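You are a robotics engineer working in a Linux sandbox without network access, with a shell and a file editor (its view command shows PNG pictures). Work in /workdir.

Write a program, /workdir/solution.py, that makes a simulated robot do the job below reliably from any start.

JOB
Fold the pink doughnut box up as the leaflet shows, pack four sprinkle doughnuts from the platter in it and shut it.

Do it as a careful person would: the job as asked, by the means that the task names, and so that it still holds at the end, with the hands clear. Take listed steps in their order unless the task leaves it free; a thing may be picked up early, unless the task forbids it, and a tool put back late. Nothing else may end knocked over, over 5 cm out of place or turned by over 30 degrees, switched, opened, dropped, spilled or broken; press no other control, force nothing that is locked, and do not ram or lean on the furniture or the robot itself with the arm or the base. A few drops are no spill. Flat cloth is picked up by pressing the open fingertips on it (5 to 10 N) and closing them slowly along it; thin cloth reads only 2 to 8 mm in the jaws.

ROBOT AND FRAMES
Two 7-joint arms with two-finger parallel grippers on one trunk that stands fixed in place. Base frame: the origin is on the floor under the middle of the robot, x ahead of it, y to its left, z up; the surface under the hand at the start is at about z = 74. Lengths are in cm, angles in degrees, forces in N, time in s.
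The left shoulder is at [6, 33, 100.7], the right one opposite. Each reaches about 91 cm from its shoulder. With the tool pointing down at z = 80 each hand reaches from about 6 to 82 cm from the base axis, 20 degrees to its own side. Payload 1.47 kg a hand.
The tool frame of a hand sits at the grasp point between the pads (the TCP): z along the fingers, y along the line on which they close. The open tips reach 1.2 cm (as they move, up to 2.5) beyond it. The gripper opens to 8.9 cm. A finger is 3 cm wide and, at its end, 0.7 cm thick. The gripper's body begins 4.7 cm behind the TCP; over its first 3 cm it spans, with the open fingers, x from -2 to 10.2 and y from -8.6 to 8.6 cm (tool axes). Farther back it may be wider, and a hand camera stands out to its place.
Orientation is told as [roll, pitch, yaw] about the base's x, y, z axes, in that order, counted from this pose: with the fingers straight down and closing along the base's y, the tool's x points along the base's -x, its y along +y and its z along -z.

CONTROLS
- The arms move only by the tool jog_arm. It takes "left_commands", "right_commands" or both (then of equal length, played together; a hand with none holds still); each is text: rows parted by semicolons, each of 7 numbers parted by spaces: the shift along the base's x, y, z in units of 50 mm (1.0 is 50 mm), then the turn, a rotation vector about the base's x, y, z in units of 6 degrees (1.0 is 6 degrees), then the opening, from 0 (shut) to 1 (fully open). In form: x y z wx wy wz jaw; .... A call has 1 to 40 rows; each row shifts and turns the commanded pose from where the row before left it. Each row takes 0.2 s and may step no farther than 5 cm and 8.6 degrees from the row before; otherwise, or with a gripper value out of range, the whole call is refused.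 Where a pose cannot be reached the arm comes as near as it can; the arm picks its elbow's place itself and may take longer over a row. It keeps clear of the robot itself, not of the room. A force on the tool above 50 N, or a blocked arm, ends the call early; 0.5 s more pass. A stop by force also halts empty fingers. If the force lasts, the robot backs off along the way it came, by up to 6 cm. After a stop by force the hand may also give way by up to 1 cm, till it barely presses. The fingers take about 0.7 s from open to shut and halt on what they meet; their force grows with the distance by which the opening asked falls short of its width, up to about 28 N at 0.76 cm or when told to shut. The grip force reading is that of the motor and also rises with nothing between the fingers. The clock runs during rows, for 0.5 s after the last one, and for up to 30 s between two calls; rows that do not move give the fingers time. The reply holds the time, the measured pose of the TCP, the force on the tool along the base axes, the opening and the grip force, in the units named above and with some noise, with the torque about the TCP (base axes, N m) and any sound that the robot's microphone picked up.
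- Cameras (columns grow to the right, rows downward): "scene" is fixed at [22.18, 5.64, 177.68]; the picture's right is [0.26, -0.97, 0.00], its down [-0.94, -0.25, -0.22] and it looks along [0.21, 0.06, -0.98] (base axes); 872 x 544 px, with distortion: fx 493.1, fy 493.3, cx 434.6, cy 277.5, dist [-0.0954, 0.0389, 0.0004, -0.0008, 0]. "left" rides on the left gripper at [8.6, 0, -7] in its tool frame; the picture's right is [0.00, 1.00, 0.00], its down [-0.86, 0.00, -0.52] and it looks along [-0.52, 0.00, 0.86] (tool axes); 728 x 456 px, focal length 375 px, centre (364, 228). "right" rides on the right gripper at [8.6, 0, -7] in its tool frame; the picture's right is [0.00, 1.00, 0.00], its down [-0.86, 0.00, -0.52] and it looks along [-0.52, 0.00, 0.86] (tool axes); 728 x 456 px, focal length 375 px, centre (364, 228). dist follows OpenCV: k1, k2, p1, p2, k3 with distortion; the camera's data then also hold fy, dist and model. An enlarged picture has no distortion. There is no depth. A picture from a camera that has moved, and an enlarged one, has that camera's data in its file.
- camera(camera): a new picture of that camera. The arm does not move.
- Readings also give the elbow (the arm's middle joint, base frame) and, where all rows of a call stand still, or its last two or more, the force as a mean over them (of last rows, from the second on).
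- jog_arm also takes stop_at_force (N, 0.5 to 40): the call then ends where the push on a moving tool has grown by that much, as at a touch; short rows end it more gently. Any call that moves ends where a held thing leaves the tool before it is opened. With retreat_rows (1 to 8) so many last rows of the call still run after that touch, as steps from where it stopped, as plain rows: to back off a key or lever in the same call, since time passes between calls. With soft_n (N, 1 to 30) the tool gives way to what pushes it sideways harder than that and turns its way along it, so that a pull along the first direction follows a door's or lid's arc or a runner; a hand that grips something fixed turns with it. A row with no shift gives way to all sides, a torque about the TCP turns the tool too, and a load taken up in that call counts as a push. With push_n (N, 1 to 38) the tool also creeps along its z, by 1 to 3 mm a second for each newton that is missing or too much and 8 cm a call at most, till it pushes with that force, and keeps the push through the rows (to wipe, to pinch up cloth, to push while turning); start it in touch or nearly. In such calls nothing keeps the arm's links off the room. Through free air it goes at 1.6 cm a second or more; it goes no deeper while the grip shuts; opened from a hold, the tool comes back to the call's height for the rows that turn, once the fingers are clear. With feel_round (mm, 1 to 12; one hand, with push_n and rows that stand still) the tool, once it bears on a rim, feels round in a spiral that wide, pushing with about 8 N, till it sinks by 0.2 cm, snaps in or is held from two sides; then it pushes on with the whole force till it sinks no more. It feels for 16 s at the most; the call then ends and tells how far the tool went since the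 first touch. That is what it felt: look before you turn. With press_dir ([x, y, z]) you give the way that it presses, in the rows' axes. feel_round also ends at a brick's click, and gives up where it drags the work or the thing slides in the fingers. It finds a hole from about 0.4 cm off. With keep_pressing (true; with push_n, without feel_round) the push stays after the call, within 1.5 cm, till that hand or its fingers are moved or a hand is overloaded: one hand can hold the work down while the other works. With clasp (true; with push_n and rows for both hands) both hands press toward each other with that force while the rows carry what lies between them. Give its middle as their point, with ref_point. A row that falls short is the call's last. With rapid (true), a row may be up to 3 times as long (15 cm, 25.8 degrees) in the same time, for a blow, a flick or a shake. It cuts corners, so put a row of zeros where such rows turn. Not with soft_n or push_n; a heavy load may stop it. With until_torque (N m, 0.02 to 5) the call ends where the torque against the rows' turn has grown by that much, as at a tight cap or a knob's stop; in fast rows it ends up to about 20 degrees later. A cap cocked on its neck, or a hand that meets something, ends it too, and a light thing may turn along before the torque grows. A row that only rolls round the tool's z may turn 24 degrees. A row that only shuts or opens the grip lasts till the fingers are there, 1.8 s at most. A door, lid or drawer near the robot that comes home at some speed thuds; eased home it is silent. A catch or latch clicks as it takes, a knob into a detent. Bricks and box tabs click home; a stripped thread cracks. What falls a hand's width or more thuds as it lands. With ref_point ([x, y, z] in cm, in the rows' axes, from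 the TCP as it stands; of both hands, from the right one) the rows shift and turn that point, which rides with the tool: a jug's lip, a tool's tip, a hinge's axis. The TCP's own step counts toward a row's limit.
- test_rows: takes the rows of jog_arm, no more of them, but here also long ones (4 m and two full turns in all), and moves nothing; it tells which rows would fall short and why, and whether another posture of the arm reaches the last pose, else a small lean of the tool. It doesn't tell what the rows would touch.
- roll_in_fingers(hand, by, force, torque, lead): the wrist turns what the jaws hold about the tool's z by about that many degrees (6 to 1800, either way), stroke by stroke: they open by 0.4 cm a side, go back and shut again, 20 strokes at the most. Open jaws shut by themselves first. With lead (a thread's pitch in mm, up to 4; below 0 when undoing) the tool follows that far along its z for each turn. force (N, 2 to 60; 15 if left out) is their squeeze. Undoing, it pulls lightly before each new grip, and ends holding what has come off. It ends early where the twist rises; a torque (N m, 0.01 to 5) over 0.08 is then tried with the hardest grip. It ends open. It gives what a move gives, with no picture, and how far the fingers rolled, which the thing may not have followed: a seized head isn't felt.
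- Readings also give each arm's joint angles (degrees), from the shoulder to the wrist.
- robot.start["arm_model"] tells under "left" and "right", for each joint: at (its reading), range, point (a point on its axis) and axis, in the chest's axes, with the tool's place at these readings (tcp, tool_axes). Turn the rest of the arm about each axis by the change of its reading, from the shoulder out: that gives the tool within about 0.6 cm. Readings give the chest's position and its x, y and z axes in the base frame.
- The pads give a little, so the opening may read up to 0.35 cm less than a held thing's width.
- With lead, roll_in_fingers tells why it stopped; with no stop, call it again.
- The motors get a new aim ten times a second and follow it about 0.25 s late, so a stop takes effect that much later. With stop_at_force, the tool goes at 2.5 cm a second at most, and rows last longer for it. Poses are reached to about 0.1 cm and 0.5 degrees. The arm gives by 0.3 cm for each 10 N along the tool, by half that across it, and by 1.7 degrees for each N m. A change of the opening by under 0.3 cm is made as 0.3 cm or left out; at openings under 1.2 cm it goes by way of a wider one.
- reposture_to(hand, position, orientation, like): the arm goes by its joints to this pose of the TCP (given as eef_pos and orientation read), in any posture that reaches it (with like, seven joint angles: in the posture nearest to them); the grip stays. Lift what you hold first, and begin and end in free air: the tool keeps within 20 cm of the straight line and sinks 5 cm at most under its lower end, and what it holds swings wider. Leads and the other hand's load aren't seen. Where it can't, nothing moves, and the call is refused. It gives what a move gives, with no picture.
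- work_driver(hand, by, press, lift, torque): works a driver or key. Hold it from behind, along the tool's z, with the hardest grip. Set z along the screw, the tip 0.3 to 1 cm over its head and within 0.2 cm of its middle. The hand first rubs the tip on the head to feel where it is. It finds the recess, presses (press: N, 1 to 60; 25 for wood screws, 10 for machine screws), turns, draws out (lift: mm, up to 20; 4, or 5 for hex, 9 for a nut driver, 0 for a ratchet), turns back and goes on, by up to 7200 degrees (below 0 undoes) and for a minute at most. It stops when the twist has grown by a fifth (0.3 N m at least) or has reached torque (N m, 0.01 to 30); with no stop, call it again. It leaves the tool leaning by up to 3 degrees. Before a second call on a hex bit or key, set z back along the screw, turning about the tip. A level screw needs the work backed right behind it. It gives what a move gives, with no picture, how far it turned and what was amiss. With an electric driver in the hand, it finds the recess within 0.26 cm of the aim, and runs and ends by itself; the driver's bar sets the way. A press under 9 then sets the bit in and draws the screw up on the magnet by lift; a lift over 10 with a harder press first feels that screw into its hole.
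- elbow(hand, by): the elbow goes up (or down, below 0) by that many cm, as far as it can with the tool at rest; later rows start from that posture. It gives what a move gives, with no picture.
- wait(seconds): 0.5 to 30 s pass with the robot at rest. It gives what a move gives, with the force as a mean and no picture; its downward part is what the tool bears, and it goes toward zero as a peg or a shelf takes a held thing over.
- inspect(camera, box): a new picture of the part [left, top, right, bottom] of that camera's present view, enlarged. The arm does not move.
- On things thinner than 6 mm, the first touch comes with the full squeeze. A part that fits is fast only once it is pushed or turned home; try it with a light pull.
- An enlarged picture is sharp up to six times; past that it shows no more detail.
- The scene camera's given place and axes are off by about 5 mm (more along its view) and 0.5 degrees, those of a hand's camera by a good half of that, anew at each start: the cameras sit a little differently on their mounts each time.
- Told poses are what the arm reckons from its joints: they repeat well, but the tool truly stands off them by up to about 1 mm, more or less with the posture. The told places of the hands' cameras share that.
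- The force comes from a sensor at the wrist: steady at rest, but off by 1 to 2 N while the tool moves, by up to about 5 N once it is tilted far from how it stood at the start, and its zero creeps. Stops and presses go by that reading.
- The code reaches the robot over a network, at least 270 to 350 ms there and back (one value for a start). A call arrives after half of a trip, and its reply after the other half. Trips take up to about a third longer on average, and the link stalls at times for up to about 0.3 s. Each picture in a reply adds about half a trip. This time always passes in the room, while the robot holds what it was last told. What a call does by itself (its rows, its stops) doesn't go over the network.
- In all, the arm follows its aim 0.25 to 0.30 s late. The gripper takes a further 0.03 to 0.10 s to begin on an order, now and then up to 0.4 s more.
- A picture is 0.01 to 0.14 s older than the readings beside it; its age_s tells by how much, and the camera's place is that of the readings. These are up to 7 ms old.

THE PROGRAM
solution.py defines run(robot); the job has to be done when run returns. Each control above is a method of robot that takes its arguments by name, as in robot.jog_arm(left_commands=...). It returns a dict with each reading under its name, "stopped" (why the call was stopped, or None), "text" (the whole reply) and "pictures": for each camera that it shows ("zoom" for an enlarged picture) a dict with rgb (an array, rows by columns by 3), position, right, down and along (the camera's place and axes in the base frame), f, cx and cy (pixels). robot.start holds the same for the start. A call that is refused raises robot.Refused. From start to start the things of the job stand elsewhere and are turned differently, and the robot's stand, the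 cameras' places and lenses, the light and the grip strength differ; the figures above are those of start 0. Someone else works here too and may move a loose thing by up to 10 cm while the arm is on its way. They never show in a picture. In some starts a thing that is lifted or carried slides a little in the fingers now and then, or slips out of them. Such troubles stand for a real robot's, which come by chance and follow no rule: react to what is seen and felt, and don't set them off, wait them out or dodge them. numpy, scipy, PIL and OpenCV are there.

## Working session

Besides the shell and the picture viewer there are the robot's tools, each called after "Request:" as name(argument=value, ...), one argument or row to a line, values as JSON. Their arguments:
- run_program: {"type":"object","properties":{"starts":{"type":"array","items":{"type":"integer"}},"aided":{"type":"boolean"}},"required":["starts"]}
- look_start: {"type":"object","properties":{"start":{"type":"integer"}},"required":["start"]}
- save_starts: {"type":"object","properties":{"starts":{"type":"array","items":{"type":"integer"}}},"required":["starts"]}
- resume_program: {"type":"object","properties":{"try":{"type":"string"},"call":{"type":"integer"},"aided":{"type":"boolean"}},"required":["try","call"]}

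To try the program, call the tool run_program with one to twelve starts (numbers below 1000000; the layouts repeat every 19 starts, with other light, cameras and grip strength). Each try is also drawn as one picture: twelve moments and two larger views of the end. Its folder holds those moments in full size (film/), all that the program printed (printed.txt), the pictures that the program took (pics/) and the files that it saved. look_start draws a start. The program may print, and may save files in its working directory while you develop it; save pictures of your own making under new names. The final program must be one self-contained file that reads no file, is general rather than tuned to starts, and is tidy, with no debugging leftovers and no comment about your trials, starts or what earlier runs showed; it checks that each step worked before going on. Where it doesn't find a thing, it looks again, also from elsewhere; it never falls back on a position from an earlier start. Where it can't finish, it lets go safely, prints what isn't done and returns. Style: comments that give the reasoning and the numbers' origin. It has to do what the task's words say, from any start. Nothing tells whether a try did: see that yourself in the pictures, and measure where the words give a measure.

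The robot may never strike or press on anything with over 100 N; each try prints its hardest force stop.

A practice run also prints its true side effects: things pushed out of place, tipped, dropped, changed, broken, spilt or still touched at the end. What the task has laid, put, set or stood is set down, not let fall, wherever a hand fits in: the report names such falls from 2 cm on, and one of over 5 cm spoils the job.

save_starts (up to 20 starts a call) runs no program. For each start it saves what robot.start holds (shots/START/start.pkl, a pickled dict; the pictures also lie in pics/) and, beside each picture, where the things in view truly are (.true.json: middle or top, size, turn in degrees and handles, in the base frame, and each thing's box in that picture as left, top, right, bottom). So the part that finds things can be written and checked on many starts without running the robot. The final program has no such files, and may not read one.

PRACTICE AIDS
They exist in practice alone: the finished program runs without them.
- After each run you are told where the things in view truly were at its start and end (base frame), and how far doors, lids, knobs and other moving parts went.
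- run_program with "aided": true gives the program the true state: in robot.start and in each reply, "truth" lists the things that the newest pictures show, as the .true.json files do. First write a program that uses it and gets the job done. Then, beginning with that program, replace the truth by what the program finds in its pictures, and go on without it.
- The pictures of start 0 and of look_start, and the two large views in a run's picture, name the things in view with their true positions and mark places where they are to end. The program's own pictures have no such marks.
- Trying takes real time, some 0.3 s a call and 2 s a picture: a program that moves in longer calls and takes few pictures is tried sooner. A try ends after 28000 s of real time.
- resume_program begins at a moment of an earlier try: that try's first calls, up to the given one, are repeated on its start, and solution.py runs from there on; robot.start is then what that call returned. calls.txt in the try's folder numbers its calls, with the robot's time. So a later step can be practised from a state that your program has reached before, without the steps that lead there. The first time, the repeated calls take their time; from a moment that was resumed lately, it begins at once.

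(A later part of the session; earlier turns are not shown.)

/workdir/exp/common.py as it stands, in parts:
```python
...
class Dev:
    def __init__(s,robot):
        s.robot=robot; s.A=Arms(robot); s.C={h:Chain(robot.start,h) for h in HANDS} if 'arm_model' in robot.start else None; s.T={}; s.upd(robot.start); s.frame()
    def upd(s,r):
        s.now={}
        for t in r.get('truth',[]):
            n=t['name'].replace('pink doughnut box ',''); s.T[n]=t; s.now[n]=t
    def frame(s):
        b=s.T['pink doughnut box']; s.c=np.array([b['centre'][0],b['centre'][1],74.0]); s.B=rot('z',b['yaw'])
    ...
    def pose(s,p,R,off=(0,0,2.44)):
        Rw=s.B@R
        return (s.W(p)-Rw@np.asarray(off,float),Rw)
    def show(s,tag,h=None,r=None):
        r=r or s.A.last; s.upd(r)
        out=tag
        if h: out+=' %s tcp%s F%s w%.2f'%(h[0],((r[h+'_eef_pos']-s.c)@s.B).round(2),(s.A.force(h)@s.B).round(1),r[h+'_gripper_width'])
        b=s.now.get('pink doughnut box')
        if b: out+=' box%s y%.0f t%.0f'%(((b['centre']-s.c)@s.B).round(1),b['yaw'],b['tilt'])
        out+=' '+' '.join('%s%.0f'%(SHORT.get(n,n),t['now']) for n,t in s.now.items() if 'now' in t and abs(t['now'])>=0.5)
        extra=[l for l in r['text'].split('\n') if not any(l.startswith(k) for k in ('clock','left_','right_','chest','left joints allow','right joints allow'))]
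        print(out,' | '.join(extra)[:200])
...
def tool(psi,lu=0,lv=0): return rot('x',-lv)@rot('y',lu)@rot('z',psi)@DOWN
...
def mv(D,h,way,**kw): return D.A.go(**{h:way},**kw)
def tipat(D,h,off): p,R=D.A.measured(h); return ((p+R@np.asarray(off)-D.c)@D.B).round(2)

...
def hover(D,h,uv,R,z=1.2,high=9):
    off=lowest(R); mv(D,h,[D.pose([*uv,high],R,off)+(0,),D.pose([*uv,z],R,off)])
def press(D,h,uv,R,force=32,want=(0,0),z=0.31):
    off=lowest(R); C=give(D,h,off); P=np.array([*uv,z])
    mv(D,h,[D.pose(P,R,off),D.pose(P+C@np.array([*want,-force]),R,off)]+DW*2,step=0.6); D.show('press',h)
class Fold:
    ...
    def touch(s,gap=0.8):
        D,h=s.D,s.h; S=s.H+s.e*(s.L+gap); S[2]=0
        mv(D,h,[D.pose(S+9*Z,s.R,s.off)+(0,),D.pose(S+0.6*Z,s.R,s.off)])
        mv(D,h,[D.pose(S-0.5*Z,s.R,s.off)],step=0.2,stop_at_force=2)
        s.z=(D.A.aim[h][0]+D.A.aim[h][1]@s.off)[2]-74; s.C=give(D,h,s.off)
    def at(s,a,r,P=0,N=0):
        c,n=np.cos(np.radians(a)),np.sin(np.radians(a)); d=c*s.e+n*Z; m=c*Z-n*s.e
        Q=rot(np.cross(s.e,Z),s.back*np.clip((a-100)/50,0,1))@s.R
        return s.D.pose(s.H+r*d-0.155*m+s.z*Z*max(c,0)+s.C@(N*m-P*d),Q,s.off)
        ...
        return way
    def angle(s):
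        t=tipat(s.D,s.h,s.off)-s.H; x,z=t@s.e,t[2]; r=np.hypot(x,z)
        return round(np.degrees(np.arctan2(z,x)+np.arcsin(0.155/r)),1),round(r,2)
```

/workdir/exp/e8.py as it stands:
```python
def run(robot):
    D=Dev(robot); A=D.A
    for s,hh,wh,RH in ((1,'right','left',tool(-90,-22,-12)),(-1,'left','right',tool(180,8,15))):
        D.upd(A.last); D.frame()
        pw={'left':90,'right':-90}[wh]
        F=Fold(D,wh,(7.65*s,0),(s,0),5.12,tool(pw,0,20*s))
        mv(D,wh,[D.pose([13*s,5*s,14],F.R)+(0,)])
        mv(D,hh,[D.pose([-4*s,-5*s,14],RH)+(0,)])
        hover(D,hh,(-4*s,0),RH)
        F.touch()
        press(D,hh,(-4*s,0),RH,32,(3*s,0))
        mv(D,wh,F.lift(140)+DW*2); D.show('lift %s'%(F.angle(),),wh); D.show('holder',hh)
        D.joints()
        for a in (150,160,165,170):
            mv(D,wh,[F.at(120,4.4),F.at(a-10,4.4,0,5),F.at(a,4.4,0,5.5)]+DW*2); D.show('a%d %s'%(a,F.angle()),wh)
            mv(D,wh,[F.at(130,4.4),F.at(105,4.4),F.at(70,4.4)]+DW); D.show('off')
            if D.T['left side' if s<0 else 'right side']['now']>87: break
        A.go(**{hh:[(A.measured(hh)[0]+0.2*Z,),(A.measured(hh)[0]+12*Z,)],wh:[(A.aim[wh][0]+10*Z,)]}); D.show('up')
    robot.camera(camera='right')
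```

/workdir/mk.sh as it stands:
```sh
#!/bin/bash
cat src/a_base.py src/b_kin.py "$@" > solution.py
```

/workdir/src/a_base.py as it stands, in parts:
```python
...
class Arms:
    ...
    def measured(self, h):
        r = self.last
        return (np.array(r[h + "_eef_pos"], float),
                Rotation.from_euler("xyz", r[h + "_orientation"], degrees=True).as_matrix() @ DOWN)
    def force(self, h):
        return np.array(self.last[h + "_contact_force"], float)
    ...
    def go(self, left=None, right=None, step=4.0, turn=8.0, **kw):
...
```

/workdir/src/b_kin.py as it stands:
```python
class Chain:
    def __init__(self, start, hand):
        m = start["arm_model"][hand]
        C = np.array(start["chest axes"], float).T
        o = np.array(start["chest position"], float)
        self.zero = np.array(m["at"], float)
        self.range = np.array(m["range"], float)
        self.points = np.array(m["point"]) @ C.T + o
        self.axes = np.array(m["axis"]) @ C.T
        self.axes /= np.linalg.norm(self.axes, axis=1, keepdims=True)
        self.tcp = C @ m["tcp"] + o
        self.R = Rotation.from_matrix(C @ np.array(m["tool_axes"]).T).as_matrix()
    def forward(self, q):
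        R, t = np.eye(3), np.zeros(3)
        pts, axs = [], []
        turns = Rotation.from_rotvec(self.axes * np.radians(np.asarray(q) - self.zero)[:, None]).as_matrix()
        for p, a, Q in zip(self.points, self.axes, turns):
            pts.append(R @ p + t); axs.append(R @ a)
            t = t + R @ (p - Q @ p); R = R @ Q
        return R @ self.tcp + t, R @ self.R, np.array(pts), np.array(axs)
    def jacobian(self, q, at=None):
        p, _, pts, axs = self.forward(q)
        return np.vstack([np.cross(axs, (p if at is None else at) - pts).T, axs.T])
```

```bash
cd /workdir
python - <<'EOF'
s=open('/workdir/exp/common.py').read()
s=s.replace("return round(np.degrees(np.arctan2(z,x)+np.arcsin(0.155/r)),1),round(r,2)","return '%.1f r%.2f'%(np.degrees(np.arctan2(z,x)+np.arcsin(0.155/r)),r)")
s=s.replace("if 'arm_model' in robot.start else None;",";").replace("Chain(robot.start,h)","Chain(arm_start(robot),h)")
s+='''
def arm_start(robot):
    if 'arm_model' in robot.start: return robot.start
    import pickle; return pickle.load(open('/workdir/shots/3/start.pkl','rb'))
# finger points (tool frame): pads and backing bars
FINGER=np.array([[x*a,y*b,z] for a in(-1,1) for b in(-1,1) for x,y,z in ((1.5,.62,2.2),(1.5,.62,-1.0),(.8,1.27,1.5),(.8,1.27,-1.0))])
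def ear_way(D,su,sv,R,angles,r=4.2,z=1.3):
    way=[]; P=(FINGER-TIP)@R.T
    for a in angles:
        c,s=np.cos(np.radians(a)),np.sin(np.radians(a))
        d=np.array([-su*s,sv*c,0]); m=np.array([-su*c,-sv*s,0])
        way.append(D.pose(np.array([7.65*su,7.82*sv,z])+r*d-(0.155+(P@m).max())*m,R))
    return way
def up(D,*hs,dz=10):
    D.A.go(**{h:[(D.A.measured(h)[0]+0.2*Z,),(D.A.measured(h)[0]+dz*Z,)] for h in hs})
'''
open('/workdir/exp/common.py','w').write(s)
EOF
cat > exp/e10.py <<'EOF'
def run(robot):
    D=Dev(robot); A=D.A
    for sv,hh,wh,RH,hv in ((1,'right','left',tool(-90,0,-20),-13),(-1,'left','right',tool(90,0,20),18)):
        D.upd(A.last); D.frame()
        RW=tool(90*sv,0,5*sv)
        A.go(**{wh:[D.pose([0,14*sv,12],RW)],hh:[D.pose([0,hv,12],RH)]})
        hover(D,hh,(0,hv),RH); press(D,hh,(0,hv),RH,20)
        for su in (-1,1):
            w=ear_way(D,su,sv,RW,[-55])[0]
            mv(D,wh,[(w[0]+7*Z,w[1]),w]+ear_way(D,su,sv,RW,range(-40,100,15))); D.show('e95')
            for top in ((110,130,150) if su<0 else (150,)):
                mv(D,wh,ear_way(D,su,sv,RW,list(range(80,top,15))+[top])+DW*2); D.show('e%d'%top,wh)
                mv(D,wh,ear_way(D,su,sv,RW,list(range(top,45,-15)))); D.show('off')
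            up(D,wh,dz=8)
        up(D,hh)
    robot.camera(camera='right')
EOF
./mk.sh exp/common.py exp/e10.py; tail -3 runs/021_start3/calls.txt
```

```text
31 69.8 s jog_arm
32 71.6 s jog_arm
33 71.9 s camera
```

Request:
resume_program(
  try="021_start3",
  call=32,
  aided=true,
)

```text
start 3: the program ran to its end; ended at 147 s after 33 calls; force stops 0; side effects: none; picture: runs/022_start3/film.png
truly, at the start (base frame, cm): pink doughnut box middle [44.5, 15.9, 74.1], turned 9.0 degrees; sprinkle doughnut middle [40.2, -16.9, 75.7], turned -81.0 degrees; pink doughnut box inside top [44.5, 16.1, 74.3], turned 9.0 degrees; sprinkle doughnut middle [50.7, -20.0, 75.7], turned -11.0 degrees; sprinkle doughnut middle [43.9, -23.6, 75.7], turned 59.0 degrees; sprinkle doughnut middle [47.1, -13.1, 75.7], turned -151.0 degrees; pink doughnut box front wall middle [46.2, 5.3, 74.1], turned to -0.0 degrees (shut 90.0, open 0.0); pink doughnut box wall top middle [46.7, 2.5, 74.1], turned to -0.0 degrees (shut 90.0, open 0.0); pink doughnut box left side middle [34.5, 14.3, 74.1], turned to -0.0 degrees (shut 90.0, open 0.0); pink doughnut box right side middle [54.6, 17.5, 74.1], turned to -0.0 degrees (shut 90.0, open 0.0); pink doughnut box left front ear middle [36.1, 3.7, 74.1], turned to -0.0 degrees (shut 90.0, open 0.0); pink doughnut box right front ear middle [56.3, 6.9, 74.1], turned to -0.0 degrees (shut 90.0, open 0.0); pink doughnut box inner wall middle [47.1, -0.3, 74.1], turned to 0.0 degrees (shut 90.0, open 0.0); platter middle [45.5, -18.4, 74.9], turned -151.0 degrees; pink doughnut box back wall middle [42.9, 26.5, 74.1], turned to -0.0 degrees (shut 90.0, open 0.0); pink doughnut box left back ear middle [32.8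, 24.9, 74.1], turned to 0.0 degrees (shut 90.0, open 0.0)
truly, at the end (base frame, cm): pink doughnut box middle [44.0, 15.6, 74.2], turned 9.0 degrees; sprinkle doughnut middle [40.2, -16.9, 75.7], turned -81.0 degrees; pink doughnut box inside top [43.9, 15.8, 74.3], turned 9.0 degrees; sprinkle doughnut middle [50.7, -20.0, 75.7], turned -11.0 degrees; sprinkle doughnut middle [47.1, -13.1, 75.7], turned -151.0 degrees; pink doughnut box right front ear middle [50.3, 8.1, 77.0], turned to 78.5 degrees (shut 90.0, open 0.0); pink doughnut box front wall middle [45.6, 5.0, 74.1], turned to -0.0 degrees (shut 90.0, open 0.0); pink doughnut box wall top middle [46.1, 2.2, 74.2], turned to 0.3 degrees (shut 90.0, open 0.0); pink doughnut box lid middle [40.7, 36.3, 74.1], turned to 0.0 degrees (shut 90.0, open 0.0); pink doughnut box inner wall middle [46.5, -0.7, 74.2], turned to -0.0 degrees (shut 90.0, open 0.0); pink doughnut box left front ear middle [40.3, 6.5, 77.0], turned to 78.3 degrees (shut 90.0, open 0.0); pink doughnut box left back ear middle [37.6, 23.1, 77.0], turned to 79.2 degrees (shut 90.0, open 0.0); pink doughnut box right back ear middle [47.8, 24.7, 77.0], turned to 77.5 degrees (shut 90.0, open 0.0); pink doughnut box back wall middle [42.3, 26.2, 74.2], turned to -0.0 degrees (shut 90.0, open 0.0); pink doughnut box right side middle [51.8, 16.8, 76.7], turned to 83.8 degrees (shut 90.0, open 0.0); pink doughnut box left lid wing middle [31.6, 35.2, 74.2], turned to 0.1 degrees (shut 90.0, open 0.0)
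truly, parts that move: pink doughnut box front wall turns from 90 (shut) to 0 (open) degrees: -0 at the start, -0 to -0 on the way, -0 at the end; pink doughnut box wall top turns from 90 (shut) to 0 (open) degrees: -0 at the start, -0 to 0.3 on the way, 0.3 at the end; pink doughnut box left side turns from 90 (shut) to 0 (open) degrees: -0 at the start, -0 to 160.5 on the way, 85.3 at the end; pink doughnut box right side turns from 90 (shut) to 0 (open) degrees: -0 at the start, -0 to 159.2 on the way, 83.8 at the end; pink doughnut box left front ear turns from 90 (shut) to 0 (open) degrees: -0 at the start, -76.5 to 148.4 on the way, 78.3 at the end; pink doughnut box right front ear turns from 90 (shut) to 0 (open) degrees: -0 at the start, -70.8 to 148.6 on the way, 78.5 at the end; pink doughnut box inner wall turns from 90 (shut) to 0 (open) degrees: 0 at the start, 0 to 0 on the way, -0 at the end; pink doughnut box back wall turns from 90 (shut) to 0 (open) degrees: -0 at the start, -0.1 to -0 on the way, -0 at the end
press r tcp[ -0.   -12.6    3.05] F[ 0.1 -0.1 17.2] w0.00 box[0.  0.  0.2] y9 t0 LFE-37 RFE-34 LS90 RS88 LBE-37 RBE-34 
e95 box[0.  0.  0.2] y9 t0 LBE96 LFE-37 RFE-34 LS90 RBE-34 
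e110 l tcp[-3.17  8.12  3.83] F[0.4 0.2 0.2] w0.00 box[0.  0.  0.2] y9 t0 LBE112 LS89 LFE-37 RFE-34 RBE-34 RS88 
off box[0.  0.  0.2] y9 t0 LBE58 LFE-37 RFE-34 LS88 
e130 l tcp[-3.41  6.55  3.82] F[0.4 0.2 0. ] w0.00 box[0.  0.  0.2] y9 t0 LBE131 LS87 RFE-34 LFE-37 RS88 RBE-34 
off box[0.  0.  0.2] y9 t0 LBE69 RFE-34 LFE-37 LS86 
e150 l tcp[-4.19  5.1   3.83] F[0.6 0.1 0. ] w0.00 box[0.  0.  0.2] y9 t0 LBE150 LS85 RFE-34 LFE-37 RS88 RBE-34 
off box[0.  0.  0.2] y9 t0 LBE79 RFE-34 LFE-37 LS84 
e95 box[0.  0.  0.2] y9 t0 RBE96 LBE79 RFE-34 LFE-37 RS90 
e150 l tcp[4.06 5.04 3.82] F[-0.4  0.1  0. ] w0.00 box[0.  0.  0.2] y9 t0 RBE147 RS86 LBE79 RFE-34 LFE-37 LS84 
off box[0.  0.  0.2] y9 t0 RBE78 RFE-34 LFE-37 LBE79 
press l tcp[-0.14 17.43  3.07] F[-2.  -2.9 22.1] w0.00 box[0.  0.  0.2] y9 t0 LBE79 RBE78 
e95 box[0.  0.  0.2] y9 t0 LFE96 LBE79 LS90 RBE78 
e110 r tcp[-3.13 -8.23  3.71] F[ 0.3 -0.4 -0.1] w0.00 box[0.  0.  0.2] y9 t0 LFE110 LS88 LBE79 RBE78 
off box[0.  0.  0.2] y9 t0 LFE57 LBE79 RBE78 
e130 r tcp[-3.32 -6.58  3.76] F[ 0.5 -0.3  0.3] w0.00 box[0.  0.  0.2] y9 t0 LFE130 LS87 LBE79 RBE78 
off box[0.  0.  0.2] y9 t0 LFE68 LBE79 RBE78 
e150 r tcp[-4.17 -5.11  3.76] F[ 0.3 -0.4  0. ] w0.00 box[0.  0.  0.2] y9 t0 LFE148 LS85 LBE79 RBE78 
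off box[0.  0.  0.2] y9 t0 LFE78 LBE79 RBE78 
e95 box[0.  0.  0.2] y9 t0 RFE97 LFE78 RS88 LBE79 
e150 r tcp[ 4.21 -5.08  3.79] F[ 0.  -0.5  0.2] w0.00 box[0.  0.  0.2] y9 t0 RFE149 RS85 LFE78 LBE79 RBE78 
off box[0.  0.  0.2] y9 t0 RFE78 LBE79 RBE78 LFE78
```

```bash
cd /workdir
cat > exp/e11.py <<'EOF'
def run(robot):
    D=Dev(robot); A=D.A
    RH=tool(270,0,15)
    F=Fold(D,'right',(0,-8.15),(0,-1),10.85,tool(-180,-10,0),back=0)
    A.go(left=[D.pose([0,8,14],RH)],right=[D.pose([0,-19,14],F.R)])
    hover(D,'left',(0,4),RH); F.touch(); press(D,'left',(0,4),RH,28)
    L=F.L
    way=[F.at(0,L),F.at(0,L,7)]+DW*2
    for a in range(6,37,6): way.append(F.at(a,L-0.1*min(1,a/18),7,2.2*min(1,a/18)))
    mv(D,'right',way); D.show('lift '+F.angle(),'right')
    mv(D,'right',[F.at(a,L-0.1-0.7*k,7*(1-k),2) for a,k in ((48,.25),(60,.5),(72,.75),(84,1),(95,1))]); D.show('up '+F.angle(),'right')
    def over(a,r=4.4):
        c,s=np.cos(np.radians(a)),np.sin(np.radians(a))
        H=np.array([0,-8.15,5.265])+0.66*np.array([0,np.sin(np.radians(min(a,180)/2)),np.cos(np.radians(min(a,180)/2))])
        d=np.array([0,s,c]); m=np.array([0,c,-s]); R=tool(-180,-10,-15*np.clip(min(a/40,(150-a)/50),0,1))
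        P=(FINGER[[0,2,4,6,8,10,12,14]]-TIP)@R.T
        P=P[P@d+r<5.3]
        return D.pose(H+r*d-(0.155+(P@m).max())*m+0.25*m,R)
    for a in (30,60,90,110,130,150,165,180):
        mv(D,'right',[over(a-20),over(a-10),over(a)]+DW); D.show('o%d'%a,'right')
    robot.camera(camera='right'); robot.camera(camera='scene')
EOF
./mk.sh exp/common.py exp/e11.py; tail -2 runs/022_start3/calls.txt
```

```text
64 146.7 s jog_arm
65 147.0 s camera
```

Request:
resume_program(
  try="022_start3",
  call=64,
  aided=true,
)

```text
start 3: the program ran to its end; ended at 180 s after 17 calls; force stops 0; side effects: doughnut box is still touched; picture: runs/023_start3/film.png
truly, at the start (base frame, cm): pink doughnut box middle [44.5, 15.9, 74.1], turned 9.0 degrees; sprinkle doughnut middle [40.2, -16.9, 75.7], turned -81.0 degrees; pink doughnut box inside top [44.5, 16.1, 74.3], turned 9.0 degrees; sprinkle doughnut middle [50.7, -20.0, 75.7], turned -11.0 degrees; sprinkle doughnut middle [43.9, -23.6, 75.7], turned 59.0 degrees; sprinkle doughnut middle [47.1, -13.1, 75.7], turned -151.0 degrees; pink doughnut box front wall middle [46.2, 5.3, 74.1], turned to -0.0 degrees (shut 90.0, open 0.0); pink doughnut box wall top middle [46.7, 2.5, 74.1], turned to -0.0 degrees (shut 90.0, open 0.0); pink doughnut box left side middle [34.5, 14.3, 74.1], turned to -0.0 degrees (shut 90.0, open 0.0); pink doughnut box right side middle [54.6, 17.5, 74.1], turned to -0.0 degrees (shut 90.0, open 0.0); pink doughnut box left front ear middle [36.1, 3.7, 74.1], turned to -0.0 degrees (shut 90.0, open 0.0); pink doughnut box right front ear middle [56.3, 6.9, 74.1], turned to -0.0 degrees (shut 90.0, open 0.0); pink doughnut box inner wall middle [47.1, -0.3, 74.1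], turned to 0.0 degrees (shut 90.0, open 0.0); platter middle [45.5, -18.4, 74.9], turned -151.0 degrees; pink doughnut box back wall middle [42.9, 26.5, 74.1], turned to -0.0 degrees (shut 90.0, open 0.0); pink doughnut box left back ear middle [32.8, 24.9, 74.1], turned to 0.0 degrees (shut 90.0, open 0.0)
truly, at the end (base frame, cm): pink doughnut box middle [44.0, 15.6, 74.1], turned 9.0 degrees; sprinkle doughnut middle [40.2, -16.8, 75.7], turned -82.0 degrees; pink doughnut box inside top [44.0, 15.8, 74.3], turned 9.0 degrees; sprinkle doughnut middle [50.7, -20.0, 75.7], turned -12.0 degrees; sprinkle doughnut middle [43.9, -23.6, 75.7], turned 58.0 degrees; sprinkle doughnut middle [47.1, -13.1, 75.7], turned -152.0 degrees; pink doughnut box left front ear middle [40.3, 6.5, 77.0], turned to 78.3 degrees (shut 90.0, open 0.0); pink doughnut box front wall middle [45.6, 5.0, 74.1], turned to -0.0 degrees (shut 90.0, open 0.0); pink doughnut box right front ear middle [50.3, 8.1, 77.0], turned to 78.5 degrees (shut 90.0, open 0.0); pink doughnut box left back ear middle [37.6, 23.1, 77.0], turned to 79.2 degrees (shut 90.0, open 0.0); pink doughnut box back wall middle [42.3, 26.2, 74.1], turned to 0.0 degrees (shut 90.0, open 0.0); pink doughnut box wall top middle [46.1, 2.2, 74.2], turned to 0.3 degrees (shut 90.0, open 0.0); pink doughnut box left side middle [36.2, 14.4, 76.7], turned to 84.3 degrees (shut 90.0, open 0.0); pink doughnut box right side middle [51.8, 16.8, 76.7], turned to 83.8 degrees (shut 90.0, open 0.0); pink doughnut box inner wall middle [46.5, -0.7, 74.2], turned to -0.0 degrees (shut 90.0, open 0.0); pink doughnut box lid middle [40.7, 36.3, 74.1], turned to -0.0 degrees (shut 90.0, open 0.0)
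truly, parts that move: pink doughnut box front wall turns from 90 (shut) to 0 (open) degrees: -0 at the start, -0 to -0 on the way, -0 at the end; pink doughnut box wall top turns from 90 (shut) to 0 (open) degrees: -0 at the start, -0 to 0.3 on the way, 0.3 at the end; pink doughnut box left side turns from 90 (shut) to 0 (open) degrees: -0 at the start, -0 to 90.2 on the way, 84.3 at the end; pink doughnut box right side turns from 90 (shut) to 0 (open) degrees: -0 at the start, -0 to 89.5 on the way, 83.8 at the end; pink doughnut box left front ear turns from 90 (shut) to 0 (open) degrees: -0 at the start, -36.9 to 148.4 on the way, 78.3 at the end; pink doughnut box right front ear turns from 90 (shut) to 0 (open) degrees: -0 at the start, -34.3 to 148.6 on the way, 78.5 at the end; pink doughnut box inner wall turns from 90 (shut) to 0 (open) degrees: 0 at the start, 0 to 0 on the way, -0 at the end; pink doughnut box back wall turns from 90 (shut) to 0 (open) degrees: -0 at the start, -0.1 to -0 on the way, 0 at the end
press l tcp[0.01 3.38 3.  ] F[ 0.1 -0.8 26.6] w0.00 box[0.  0.  0.1] y9 t0 LBE79 LS84 RS84 RFE78 LFE78 
lift 40.1 r10.71 r tcp[  0.85 -17.05   9.59] F[-0.1 -0.2 -0.2] w0.00 box[0.  0.  0.1] y9 t0 LBE79 LS84 RS84 RFE78 LFE78 
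up 95.8 r10.09 r tcp[ 0.95 -7.91 12.86] F[ 0.3  0.2 -0.4] w0.00 box[0.  0.  0.1] y9 t0 LBE79 LS84 RS84 RFE78 LFE78 
o30 r tcp[-0.4  -6.58 12.31] F[ 0.   0.2 -0.2] w0.00 box[0.  0.  0.1] y9 t0 LBE79 LS84 RS84 LFE78 RFE78 
o60 r tcp[-0.38 -4.63 10.49] F[ 0.4  0.3 -0.1] w0.00 box[0.  0.  0.1] y9 t0 LBE79 LS84 RS84 LFE78 RFE78 
o90 r tcp[-0.38 -3.85  8.12] F[0.1 0.1 0. ] w0.00 box[0.  0.  0.1] y9 t0 LBE79 LFE78 LS84 RS84 RFE78 
o110 r tcp[-0.39 -3.88  6.74] F[-0.2  0.3 -0.1] w0.00 box[0.  0.  0.1] y9 t0 LBE79 LFE78 RFE78 LS84 RS84 
o130 r tcp[-0.41 -4.21  5.37] F[0.1 0.2 0. ] w0.00 box[0.  0.  0.1] y9 t0 LFE78 LBE79 RFE78 LS84 RS84 
o150 r tcp[-0.37 -4.77  4.35] F[ 0.2 -0.1 -0.2] w0.00 box[0.  0.  0.1] y9 t0 LFE78 RFE78 LBE79 LS84 RS84 
o165 r tcp[-0.39 -5.49  3.8 ] F[ 0.5 -0.1 -0.2] w0.00 box[0.  0.  0.1] y9 t0 LFE78 RFE78 LBE79 LS84 RS84 
o180 r tcp[-0.42 -6.26  3.32] F[ 0.4 -0.5  0. ] w0.00 box[0.  0.  0.1] y9 t0 LFE78 RFE78 LBE79 LS84 RS84
```

```bash
cd /workdir; sed -i "s/F=Fold(D,'right',(0,-8.15),(0,-1),10.85/F=Fold(D,'right',(-4.2,-8.15),(0,-1),11.15/; s/H=np.array(\[0,-8.15,5.265\])/H=np.array([-2,-8.15,5.265])/; s/F.touch();/F.touch(); print('z',F.z);/" exp/e11.py; ./mk.sh exp/common.py exp/e11.py
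```

```text
(no output)
```

Request:
resume_program(
  try="022_start3",
  call=64,
  aided=true,
)

```text
start 3: the program ran to its end; ended at 181 s after 17 calls; force stops 0; side effects: doughnut box is still touched; picture: runs/024_start3/film.png
truly, at the start (base frame, cm): pink doughnut box middle [44.5, 15.9, 74.1], turned 9.0 degrees; sprinkle doughnut middle [40.2, -16.9, 75.7], turned -81.0 degrees; pink doughnut box inside top [44.5, 16.1, 74.3], turned 9.0 degrees; sprinkle doughnut middle [50.7, -20.0, 75.7], turned -11.0 degrees; sprinkle doughnut middle [43.9, -23.6, 75.7], turned 59.0 degrees; sprinkle doughnut middle [47.1, -13.1, 75.7], turned -151.0 degrees; pink doughnut box front wall middle [46.2, 5.3, 74.1], turned to -0.0 degrees (shut 90.0, open 0.0); pink doughnut box wall top middle [46.7, 2.5, 74.1], turned to -0.0 degrees (shut 90.0, open 0.0); pink doughnut box left side middle [34.5, 14.3, 74.1], turned to -0.0 degrees (shut 90.0, open 0.0); pink doughnut box right side middle [54.6, 17.5, 74.1], turned to -0.0 degrees (shut 90.0, open 0.0); pink doughnut box left front ear middle [36.1, 3.7, 74.1], turned to -0.0 degrees (shut 90.0, open 0.0); pink doughnut box right front ear middle [56.3, 6.9, 74.1], turned to -0.0 degrees (shut 90.0, open 0.0); pink doughnut box inner wall middle [47.1, -0.3, 74.1], turned to 0.0 degrees (shut 90.0, open 0.0); platter middle [45.5, -18.4, 74.9], turned -151.0 degrees; pink doughnut box back wall middle [42.9, 26.5, 74.1], turned to -0.0 degrees (shut 90.0, open 0.0); pink doughnut box left back ear middle [32.8, 24.9, 74.1], turned to 0.0 degrees (shut 90.0, open 0.0)
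truly, at the end (base frame, cm): pink doughnut box middle [44.0, 15.6, 74.1], turned 9.0 degrees; sprinkle doughnut middle [40.2, -16.9, 75.7], turned -81.0 degrees; pink doughnut box inside top [43.9, 15.8, 74.3], turned 9.0 degrees; sprinkle doughnut middle [50.7, -20.0, 75.7], turned -11.0 degrees; sprinkle doughnut middle [43.9, -23.6, 75.7], turned 59.0 degrees; sprinkle doughnut middle [47.1, -13.1, 75.7], turned -151.0 degrees; pink doughnut box left front ear middle [40.3, 6.5, 77.0], turned to 78.3 degrees (shut 90.0, open 0.0); pink doughnut box front wall middle [45.6, 5.0, 74.2], turned to 0.4 degrees (shut 90.0, open 0.0); pink doughnut box left back ear middle [37.6, 23.1, 77.0], turned to 79.2 degrees (shut 90.0, open 0.0); pink doughnut box right back ear middle [47.8, 24.8, 77.0], turned to 77.5 degrees (shut 90.0, open 0.0); pink doughnut box right front ear middle [50.3, 8.1, 77.0], turned to 78.5 degrees (shut 90.0, open 0.0); pink doughnut box back wall middle [42.3, 26.2, 74.1], turned to 0.0 degrees (shut 90.0, open 0.0); pink doughnut box wall top middle [46.1, 2.2, 74.2], turned to -0.3 degrees (shut 90.0, open 0.0); pink doughnut box left side middle [36.2, 14.4, 76.7], turned to 84.3 degrees (shut 90.0, open 0.0); pink doughnut box right side middle [51.8, 16.8, 76.7], turned to 83.8 degrees (shut 90.0, open 0.0); pink doughnut box inner wall middle [46.5, -0.7, 74.2], turned to -0.3 degrees (shut 90.0, open 0.0)
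truly, parts that move: pink doughnut box front wall turns from 90 (shut) to 0 (open) degrees: -0 at the start, -0 to 0.4 on the way, 0.4 at the end; pink doughnut box wall top turns from 90 (shut) to 0 (open) degrees: -0 at the start, -0.3 to 0.3 on the way, -0.3 at the end; pink doughnut box left side turns from 90 (shut) to 0 (open) degrees: -0 at the start, -0 to 84.3 on the way, 84.3 at the end; pink doughnut box right side turns from 90 (shut) to 0 (open) degrees: -0 at the start, -0 to 83.8 on the way, 83.8 at the end; pink doughnut box left front ear turns from 90 (shut) to 0 (open) degrees: -0 at the start, -0 to 78.3 on the way, 78.3 at the end; pink doughnut box right front ear turns from 90 (shut) to 0 (open) degrees: -0 at the start, -0 to 78.5 on the way, 78.5 at the end; pink doughnut box inner wall turns from 90 (shut) to 0 (open) degrees: 0 at the start, -0.3 to 0 on the way, -0.3 at the end; pink doughnut box back wall turns from 90 (shut) to 0 (open) degrees: -0 at the start, -0 to -0 on the way, 0 at the end
z 0.028528710534445167
press l tcp[-0.01  3.36  2.99] F[ 0.3 -0.8 26.6] w0.00 box[0.  0.  0.1] y9 t0 LBE79 RBE78 LS84 RS84 LFE78 RFE78 
lift 38.0 r10.68 r tcp[ -3.32 -17.28   9.24] F[ 0.4  0.1 -0.2] w0.00 box[0.  0.  0.1] y9 t0 LBE79 RBE78 LS84 RS84 LFE78 RFE78 
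up 95.9 r10.43 r tcp[-3.26 -7.85 13.18] F[-0.2  0.1 -0.1] w0.00 box[0.  0.  0.1] y9 t0 LBE79 RBE78 LS84 RS84 LFE78 RFE78 
o30 r tcp[-2.46 -6.59 12.23] F[-0.   0.4  0. ] w0.00 box[0.  0.  0.1] y9 t0 LBE79 RBE78 LS84 RS84 LFE78 RFE78 
o60 r tcp[-2.42 -4.7  10.41] F[ 0.   0.1 -0.3] w0.00 box[0.  0.  0.1] y9 t0 LBE79 RBE78 LS84 RS84 LFE78 RFE78 
o90 r tcp[-2.44 -3.92  8.09] F[0.2 0.2 0. ] w0.00 box[0.  0.  0.1] y9 t0 LBE79 RBE78 LFE78 LS84 RS84 RFE78 
o110 r tcp[-2.47 -3.83  6.77] F[ 0.3  0.1 -0.1] w0.00 box[0.  0.  0.1] y9 t0 LFE78 LBE79 RBE78 LS84 RS84 RFE78 
o130 r tcp[-2.45 -4.21  5.36] F[0.1 0.3 0. ] w0.00 box[0.  0.  0.1] y9 t0 LFE78 LBE79 RBE78 LS84 RS84 RFE78 
o150 r tcp[-2.42 -4.81  4.32] F[-0.1  0.2 -0.1] w0.00 box[0.  0.  0.1] y9 t0 LFE78 LBE79 RBE78 LS84 RFE78 RS84 
o165 r tcp[-2.45 -5.48  3.72] F[ 0.4  0.  -0.1] w0.00 box[0.  0.  0.1] y9 t0 LFE78 LBE79 RBE78 LS84 RFE78 RS84 
o180 r tcp[-2.45 -6.33  3.28] F[0.2 0.3 0. ] w0.00 box[0.  0.  0.1] y9 t0 LFE78 LBE79 RBE78 RFE78 LS84 RS84
```

```bash
cd /workdir; python - <<'EOF'
s=open('/workdir/exp/common.py').read()
s=s.replace("    def angle(s):",'''    def load(s,P):
        D,h=s.D,s.h
        mv(D,h,[s.at(0,s.L+0.5),s.at(0,s.L,P*0.6)]+DW*3)
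        for i in range(3):
            f=D.A.force(h)@D.B; t=tipat(D,h,s.off)
            print('load',f.round(1),t, 'edge %.2f'%((t-s.H)@s.e))
            if f@s.e>2.5: s.H=s.H+s.e*((t-s.H)@s.e-s.L); return True
            s.H=s.H-0.3*s.e; mv(D,h,[s.at(0,s.L,P*0.6)]+DW*3)
    def angle(s):''')
open('/workdir/exp/common.py','w').write(s)
s=open('/workdir/exp/e11.py').read()
s=s.replace("way=[F.at(0,L),F.at(0,L,7)]+DW*2","F.load(10); mv(D,'right',[F.at(0,L,10)]+DW*2); D.show('P','right'); way=[]").replace(",7,2.2",",10,2.2").replace("7*(1-k)","10*(1-k)")
s=s.replace("    mv(D,'right',[F.at(a,L-0.1-0.7*k","    if D.T['front wall']['now']<10: return\n    mv(D,'right',[F.at(a,L-0.1-0.7*k")
open('/workdir/exp/e11.py','w').write(s)
EOF
./mk.sh exp/common.py exp/e11.py
```

```text
(no output)
```

Request:
resume_program(
  try="022_start3",
  call=64,
  aided=true,
)

```text
start 3: the program ran to its end; ended at 167 s after 8 calls; force stops 0; side effects: doughnut box is still touched; picture: runs/025_start3/film.png
truly, at the start (base frame, cm): pink doughnut box middle [44.5, 15.9, 74.1], turned 9.0 degrees; sprinkle doughnut middle [40.2, -16.9, 75.7], turned -81.0 degrees; pink doughnut box inside top [44.5, 16.1, 74.3], turned 9.0 degrees; sprinkle doughnut middle [50.7, -20.0, 75.7], turned -11.0 degrees; sprinkle doughnut middle [43.9, -23.6, 75.7], turned 59.0 degrees; sprinkle doughnut middle [47.1, -13.1, 75.7], turned -151.0 degrees; pink doughnut box front wall middle [46.2, 5.3, 74.1], turned to -0.0 degrees (shut 90.0, open 0.0); pink doughnut box wall top middle [46.7, 2.5, 74.1], turned to -0.0 degrees (shut 90.0, open 0.0); pink doughnut box left side middle [34.5, 14.3, 74.1], turned to -0.0 degrees (shut 90.0, open 0.0); pink doughnut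 box right side middle [54.6, 17.5, 74.1], turned to -0.0 degrees (shut 90.0, open 0.0); pink doughnut box left front ear middle [36.1, 3.7, 74.1], turned to -0.0 degrees (shut 90.0, open 0.0); pink doughnut box right front ear middle [56.3, 6.9, 74.1], turned to -0.0 degrees (shut 90.0, open 0.0); pink doughnut box inner wall middle [47.1, -0.3, 74.1], turned to 0.0 degrees (shut 90.0, open 0.0); platter middle [45.5, -18.4, 74.9], turned -151.0 degrees; pink doughnut box back wall middle [42.9, 26.5, 74.1], turned to -0.0 degrees (shut 90.0, open 0.0); pink doughnut box left back ear middle [32.8, 24.9, 74.1], turned to 0.0 degrees (shut 90.0, open 0.0)
truly, at the end (base frame, cm): pink doughnut box middle [43.9, 15.7, 74.1], turned 9.0 degrees; sprinkle doughnut middle [40.2, -16.9, 75.7], turned -81.0 degrees; pink doughnut box inside top [43.9, 15.9, 74.3], turned 9.0 degrees; sprinkle doughnut middle [50.7, -20.0, 75.7], turned -11.0 degrees; sprinkle doughnut middle [43.9, -23.6, 75.7], turned 59.0 degrees; sprinkle doughnut middle [47.1, -13.1, 75.7], turned -151.0 degrees; pink doughnut box left back ear middle [37.6, 23.2, 77.0], turned to 79.2 degrees (shut 90.0, open 0.0); pink doughnut box right back ear middle [47.7, 24.8, 77.0], turned to 77.5 degrees (shut 90.0, open 0.0); pink doughnut box back wall middle [42.3, 26.3, 74.2], turned to 0.0 degrees (shut 90.0, open 0.0); pink doughnut box right side middle [51.8, 16.9, 76.7], turned to 83.8 degrees (shut 90.0, open 0.0); pink doughnut box left side middle [36.1, 14.5, 76.7], turned to 84.3 degrees (shut 90.0, open 0.0); pink doughnut box inner wall middle [46.5, -0.6, 74.3], turned to 0.2 degrees (shut 90.0, open 0.0); pink doughnut box wall top middle [46.0, 2.2, 74.2], turned to 0.1 degrees (shut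 90.0, open 0.0); pink doughnut box left front ear middle [40.2, 6.6, 77.0], turned to 78.3 degrees (shut 90.0, open 0.0); pink doughnut box front wall middle [45.6, 5.1, 74.2], turned to 0.9 degrees (shut 90.0, open 0.0); pink doughnut box right front ear middle [50.3, 8.2, 77.0], turned to 78.4 degrees (shut 90.0, open 0.0)
truly, parts that move: pink doughnut box front wall turns from 90 (shut) to 0 (open) degrees: -0 at the start, -0 to 0.9 on the way, 0.9 at the end; pink doughnut box wall top turns from 90 (shut) to 0 (open) degrees: -0 at the start, -0 to 0.3 on the way, 0.1 at the end; pink doughnut box left side turns from 90 (shut) to 0 (open) degrees: -0 at the start, -0 to 84.3 on the way, 84.3 at the end; pink doughnut box right side turns from 90 (shut) to 0 (open) degrees: -0 at the start, -0 to 83.8 on the way, 83.8 at the end; pink doughnut box left front ear turns from 90 (shut) to 0 (open) degrees: -0 at the start, -0 to 78.3 on the way, 78.3 at the end; pink doughnut box right front ear turns from 90 (shut) to 0 (open) degrees: -0 at the start, -0 to 78.5 on the way, 78.4 at the end; pink doughnut box inner wall turns from 90 (shut) to 0 (open) degrees: 0 at the start, 0 to 0.2 on the way, 0.2 at the end; pink doughnut box back wall turns from 90 (shut) to 0 (open) degrees: -0 at the start, -0 to -0 on the way, 0 at the end
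z 0.004570174448801367
press l tcp[0.02 3.4  3.01] F[ 1.2 -2.2 25.9] w0.00 box[0.  0.  0.1] y9 t0 LBE79 RBE78 RS84 LS84 LFE78 RFE78 
load [-1.  -3.8 -0.2] [ -4.26 -19.1    0.02] edge 10.95
P r tcp[ -3.34 -19.54   2.68] F[-1.1 -9.2  0.2] w0.00 box[0.  0.1 0.1] y9 t0 LBE79 RBE78 RS84 LS84 LFE78 RFE78 
lift 38.1 r10.50 r tcp[ -3.36 -16.92   9.16] F[ 0.3  0.5 -0.1] w0.00 box[-0.1  0.1  0.1] y9 t0 LBE79 RBE78 RS84 LS84 LFE78 FW1 RFE78
```

```bash
cd /workdir; cat > exp/e12.py <<'EOF'
def run(robot):
    D=Dev(robot); A=D.A
    RH=tool(270,0,15)
    F=Fold(D,'right',(-4.2,-8.15),(0,-1),11.0,tool(-180,-10,0),back=0)
    A.go(left=[D.pose([0,8,14],RH)],right=[D.pose([0,-19,14],F.R)])
    hover(D,'left',(0,4),RH); F.touch(); print('z',F.z,F.C.round(3)); press(D,'left',(0,4),RH,28)
    L=F.L; F.load(10)
    for P in (10,15):
        mv(D,'right',[F.at(10,L+1),F.at(0,L+1),F.at(0,L),F.at(0,L,P)]+DW*2); D.show('P %s'%tipat(D,'right',F.off),'right')
        for a in (1,2,4,6,9,12,16,20,25):
            mv(D,'right',[F.at(a,L,P,2.2*min(1,a/18))]); D.show('a%d %s'%(a,tipat(D,'right',F.off)),'right')
            if abs(A.force('right')[1])<2: break
EOF
sed -i "s/    def show(s,tag,h=None,r=None):/    def show(s,tag,h=None,r=None,skip=()):/; s/if 'now' in t and abs(t\['now'\])>=0.5)/if 'now' in t and abs(t['now'])>=0.5 and abs(t['now']-s.seen.get(n,0))>=0.5)\n        for n,t in s.now.items():\n            if 'now' in t and abs(t['now']-s.seen.get(n,0))>=0.5:\n                if abs(t['now'])<0.5: out+=' %s0'%SHORT.get(n,n)\n                s.seen[n]=t['now']/; s/s.T={}; s.upd/s.T={}; s.seen={}; s.upd/" exp/common.py
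./mk.sh exp/common.py exp/e12.py; python -c "import solution"
```

```text
(no output)
```

Request:
resume_program(
  try="022_start3",
  call=64,
  aided=true,
)

```text
start 3: the program ran to its end; ended at 187 s after 26 calls; force stops 0; side effects: doughnut box is still touched; doughnut box inner is still touched; picture: runs/026_start3/film.png
truly, at the start (base frame, cm): pink doughnut box middle [44.5, 15.9, 74.1], turned 9.0 degrees; sprinkle doughnut middle [40.2, -16.9, 75.7], turned -81.0 degrees; pink doughnut box inside top [44.5, 16.1, 74.3], turned 9.0 degrees; sprinkle doughnut middle [50.7, -20.0, 75.7], turned -11.0 degrees; sprinkle doughnut middle [43.9, -23.6, 75.7], turned 59.0 degrees; sprinkle doughnut middle [47.1, -13.1, 75.7], turned -151.0 degrees; pink doughnut box front wall middle [46.2, 5.3, 74.1], turned to -0.0 degrees (shut 90.0, open 0.0); pink doughnut box wall top middle [46.7, 2.5, 74.1], turned to -0.0 degrees (shut 90.0, open 0.0); pink doughnut box left side middle [34.5, 14.3, 74.1], turned to -0.0 degrees (shut 90.0, open 0.0); pink doughnut box right side middle [54.6, 17.5, 74.1], turned to -0.0 degrees (shut 90.0, open 0.0); pink doughnut box left front ear middle [36.1, 3.7, 74.1], turned to -0.0 degrees (shut 90.0, open 0.0); pink doughnut box right front ear middle [56.3, 6.9, 74.1], turned to -0.0 degrees (shut 90.0, open 0.0); pink doughnut box inner wall middle [47.1, -0.3, 74.1], turned to 0.0 degrees (shut 90.0, open 0.0); platter middle [45.5, -18.4, 74.9], turned -151.0 degrees; pink doughnut box back wall middle [42.9, 26.5, 74.1], turned to -0.0 degrees (shut 90.0, open 0.0); pink doughnut box left back ear middle [32.8, 24.9, 74.1], turned to 0.0 degrees (shut 90.0, open 0.0)
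truly, at the end (base frame, cm): pink doughnut box middle [43.9, 15.9, 74.1], turned 8.0 degrees; sprinkle doughnut middle [40.2, -16.9, 75.7], turned -81.0 degrees; pink doughnut box inside top [43.9, 16.1, 74.3], turned 8.0 degrees; sprinkle doughnut middle [50.7, -20.0, 75.7], turned -11.0 degrees; sprinkle doughnut middle [43.9, -23.6, 75.7], turned 59.0 degrees; sprinkle doughnut middle [47.1, -13.1, 75.7], turned -151.0 degrees; pink doughnut box inner wall middle [46.2, 0.4, 77.1], turned to 12.2 degrees (shut 90.0, open 0.0); pink doughnut box left back ear middle [37.6, 23.4, 77.0], turned to 79.2 degrees (shut 90.0, open 0.0); pink doughnut box right back ear middle [47.8, 25.0, 77.0], turned to 77.4 degrees (shut 90.0, open 0.0); pink doughnut box back wall middle [42.3, 26.5, 74.1], turned to 0.0 degrees (shut 90.0, open 0.0); pink doughnut box wall top middle [45.9, 2.6, 75.4], turned to 13.1 degrees (shut 90.0, open 0.0); pink doughnut box left side middle [36.1, 14.8, 76.7], turned to 84.3 degrees (shut 90.0, open 0.0); pink doughnut box right side middle [51.7, 17.1, 76.7], turned to 83.8 degrees (shut 90.0, open 0.0); pink doughnut box front wall middle [45.5, 5.4, 74.7], turned to 12.6 degrees (shut 90.0, open 0.0); pink doughnut box left front ear middle [40.1, 6.9, 77.0], turned to 78.3 degrees (shut 90.0, open 0.0); pink doughnut box right front ear middle [50.2, 8.4, 77.0], turned to 78.4 degrees (shut 90.0, open 0.0)
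truly, parts that move: pink doughnut box front wall turns from 90 (shut) to 0 (open) degrees: -0 at the start, -0 to 15.3 on the way, 12.6 at the end; pink doughnut box wall top turns from 90 (shut) to 0 (open) degrees: -0 at the start, -0.2 to 13.1 on the way, 13.1 at the end; pink doughnut box left side turns from 90 (shut) to 0 (open) degrees: -0 at the start, -0 to 84.3 on the way, 84.3 at the end; pink doughnut box right side turns from 90 (shut) to 0 (open) degrees: -0 at the start, -0 to 83.8 on the way, 83.8 at the end; pink doughnut box left front ear turns from 90 (shut) to 0 (open) degrees: -0 at the start, -0 to 78.3 on the way, 78.3 at the end; pink doughnut box right front ear turns from 90 (shut) to 0 (open) degrees: -0 at the start, -0 to 78.5 on the way, 78.4 at the end; pink doughnut box inner wall turns from 90 (shut) to 0 (open) degrees: 0 at the start, -0.2 to 12.2 on the way, 12.2 at the end; pink doughnut box back wall turns from 90 (shut) to 0 (open) degrees: -0 at the start, -0 to -0 on the way, 0 at the end
3.37  3.  ] F[-0.3 -1.9 24.7] w0.00 box[0.  0.  0.1] y9 t0 LBE79 RBE78 LS84 RS84 LFE78 RFE78 
load [-0.7 -5.3  0.3] [ -4.24 -19.06   0.02] edge 10.91
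P [-4.210e+00 -1.901e+01  1.000e-02] r tcp[ -3.26 -19.6    2.67] F[ -0.9 -11.4   3. ] w0.00 box[0.  0.  0.1] y9 t0 IW1 WT1 
a1 [ -4.25 -18.96   0.09] r tcp[ -3.3  -19.55   2.74] F[ 0.3 -9.5 -0.4] w0.00 box[-0.1  0.1  0.1] y9 t0 FW1 
a2 [ -4.26 -18.92   0.28] r tcp[ -3.31 -19.5    2.94] F[-1.1 -8.9  0. ] w0.00 box[-0.1  0.1  0.1] y9 t0 IW1 
a4 [ -4.27 -18.9    0.66] r tcp[ -3.32 -19.49   3.31] F[-1.  -8.5  0.6] w0.00 box[-0.1  0.1  0.1] y9 t0 IW2 WT3 FW2 
a6 [ -4.26 -18.81   1.08] r tcp[ -3.31 -19.4    3.73] F[-1.1 -8.6  0.1] w0.00 box[-0.1  0.1  0.1] y9 t0 IW4 WT4 FW3 
a9 [ -4.25 -18.7    1.69] r tcp[ -3.3  -19.29   4.34] F[-0.8 -7.1  0.6] w0.00 box[-0.1  0.1  0.1] y9 t0 IW6 WT6 FW4 
a12 [ -4.27 -18.51   2.35] r tcp[ -3.32 -19.11   5.  ] F[ 0.  -7.   1.1] w0.00 box[-0.1  0.2  0.1] y9 t0 IW8 WT8 FW6 
a16 [ -4.27 -18.26   3.04] r tcp[ -3.32 -18.85   5.69] F[ 0.  -6.3  1.1] w0.00 box[-0.1  0.2  0.1] y9 t0 IW9 WT9 FW8 
a20 [ -4.26 -17.99   3.75] r tcp[ -3.31 -18.59   6.4 ] F[-0.6 -5.1  0.8] w0.00 box[-0.1  0.2  0.1] y9 t0 IW10 WT11 FW11 
a25 [ -4.27 -17.58   4.66] r tcp[ -3.33 -18.18   7.31] F[ 0.7 -3.9  0.3] w0.00 box[-0.1  0.2  0.1] y9 t0 IW11 WT12 FW15 
P [-4.280e+00 -1.878e+01  1.000e-02] r tcp[ -3.33 -19.36   2.66] F[ -2.3 -12.4   2.2] w0.00 box[-0.1  0.2  0.1] y9 t0  IW0 WT0 FW0 
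a1 [ -4.27 -18.74   0.11] r tcp[ -3.31 -19.32   2.76] F[ -1.9 -12.    0. ] w0.00 box[-0.1  0.3  0.1] y9 t0  
a2 [ -4.28 -18.7    0.36] r tcp[ -3.32 -19.28   3.01] F[ -1.6 -11.8   0.6] w0.00 box[-0.1  0.3  0.1] y9 t0 IW1 WT1 
a4 [ -4.27 -18.65   0.74] r tcp[ -3.32 -19.23   3.39] F[ -0.9 -10.6   0.5] w0.00 box[-0.1  0.3  0.1] y9 t0 IW3 WT3 
a6 [ -4.29 -18.57   1.21] r tcp[ -3.34 -19.15   3.86] F[ -1.2 -10.2   1.1] w0.00 box[-0.1  0.3  0.1] y8 t0 IW5 WT5 FW1 
a9 [ -4.28 -18.41   1.72] r tcp[ -3.32 -19.     4.37] F[-1.2 -9.6  1.6] w0.00 box[-0.1  0.3  0.1] y8 t0 IW7 WT8 FW2 
a12 [ -4.27 -18.28   2.31] r tcp[ -3.31 -18.87   4.96] F[-1.8 -9.1  1.8] w0.00 box[-0.1  0.3  0.1] y8 t0 IW9 WT9 FW3 
a16 [ -4.26 -17.97   3.09] r tcp[ -3.3  -18.56   5.74] F[-0.6 -7.6  1.6] w0.00 box[-0.1  0.3  0.1] y8 t0 IW11 WT12 FW5 
a20 [ -4.28 -17.75   3.79] r tcp[ -3.33 -18.34   6.44] F[-0.9 -6.6  2. ] w0.00 box[-0.1  0.3  0.1] y8 t0 FW9 
a25 [ -4.27 -17.34   4.59] r tcp[ -3.33 -17.94   7.24] F[ 0.2 -6.   1.5] w0.00 box[-0.1  0.3  0.1] y8 t0 IW12 WT13 FW13
```

```bash
cd /workdir
python - <<'EOF'
s=open('/workdir/exp/e11.py').read()
s=s.replace("for a in range(6,37,6): way.append(F.at(a,L-0.1*min(1,a/18),10,2.2*min(1,a/18)))","for a in (1,2,3.5,5,7,9,11,13,15,17,19,21,24,27,30,33,36): way.append(F.at(a,L-0.1*min(1,a/18),10,1.5*min(1,a/18)))")
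s=s.replace("11.15,","11.0,")
open('/workdir/exp/e11.py','w').write(s)
EOF
./mk.sh exp/common.py exp/e11.py
```

```text
(no output)
```

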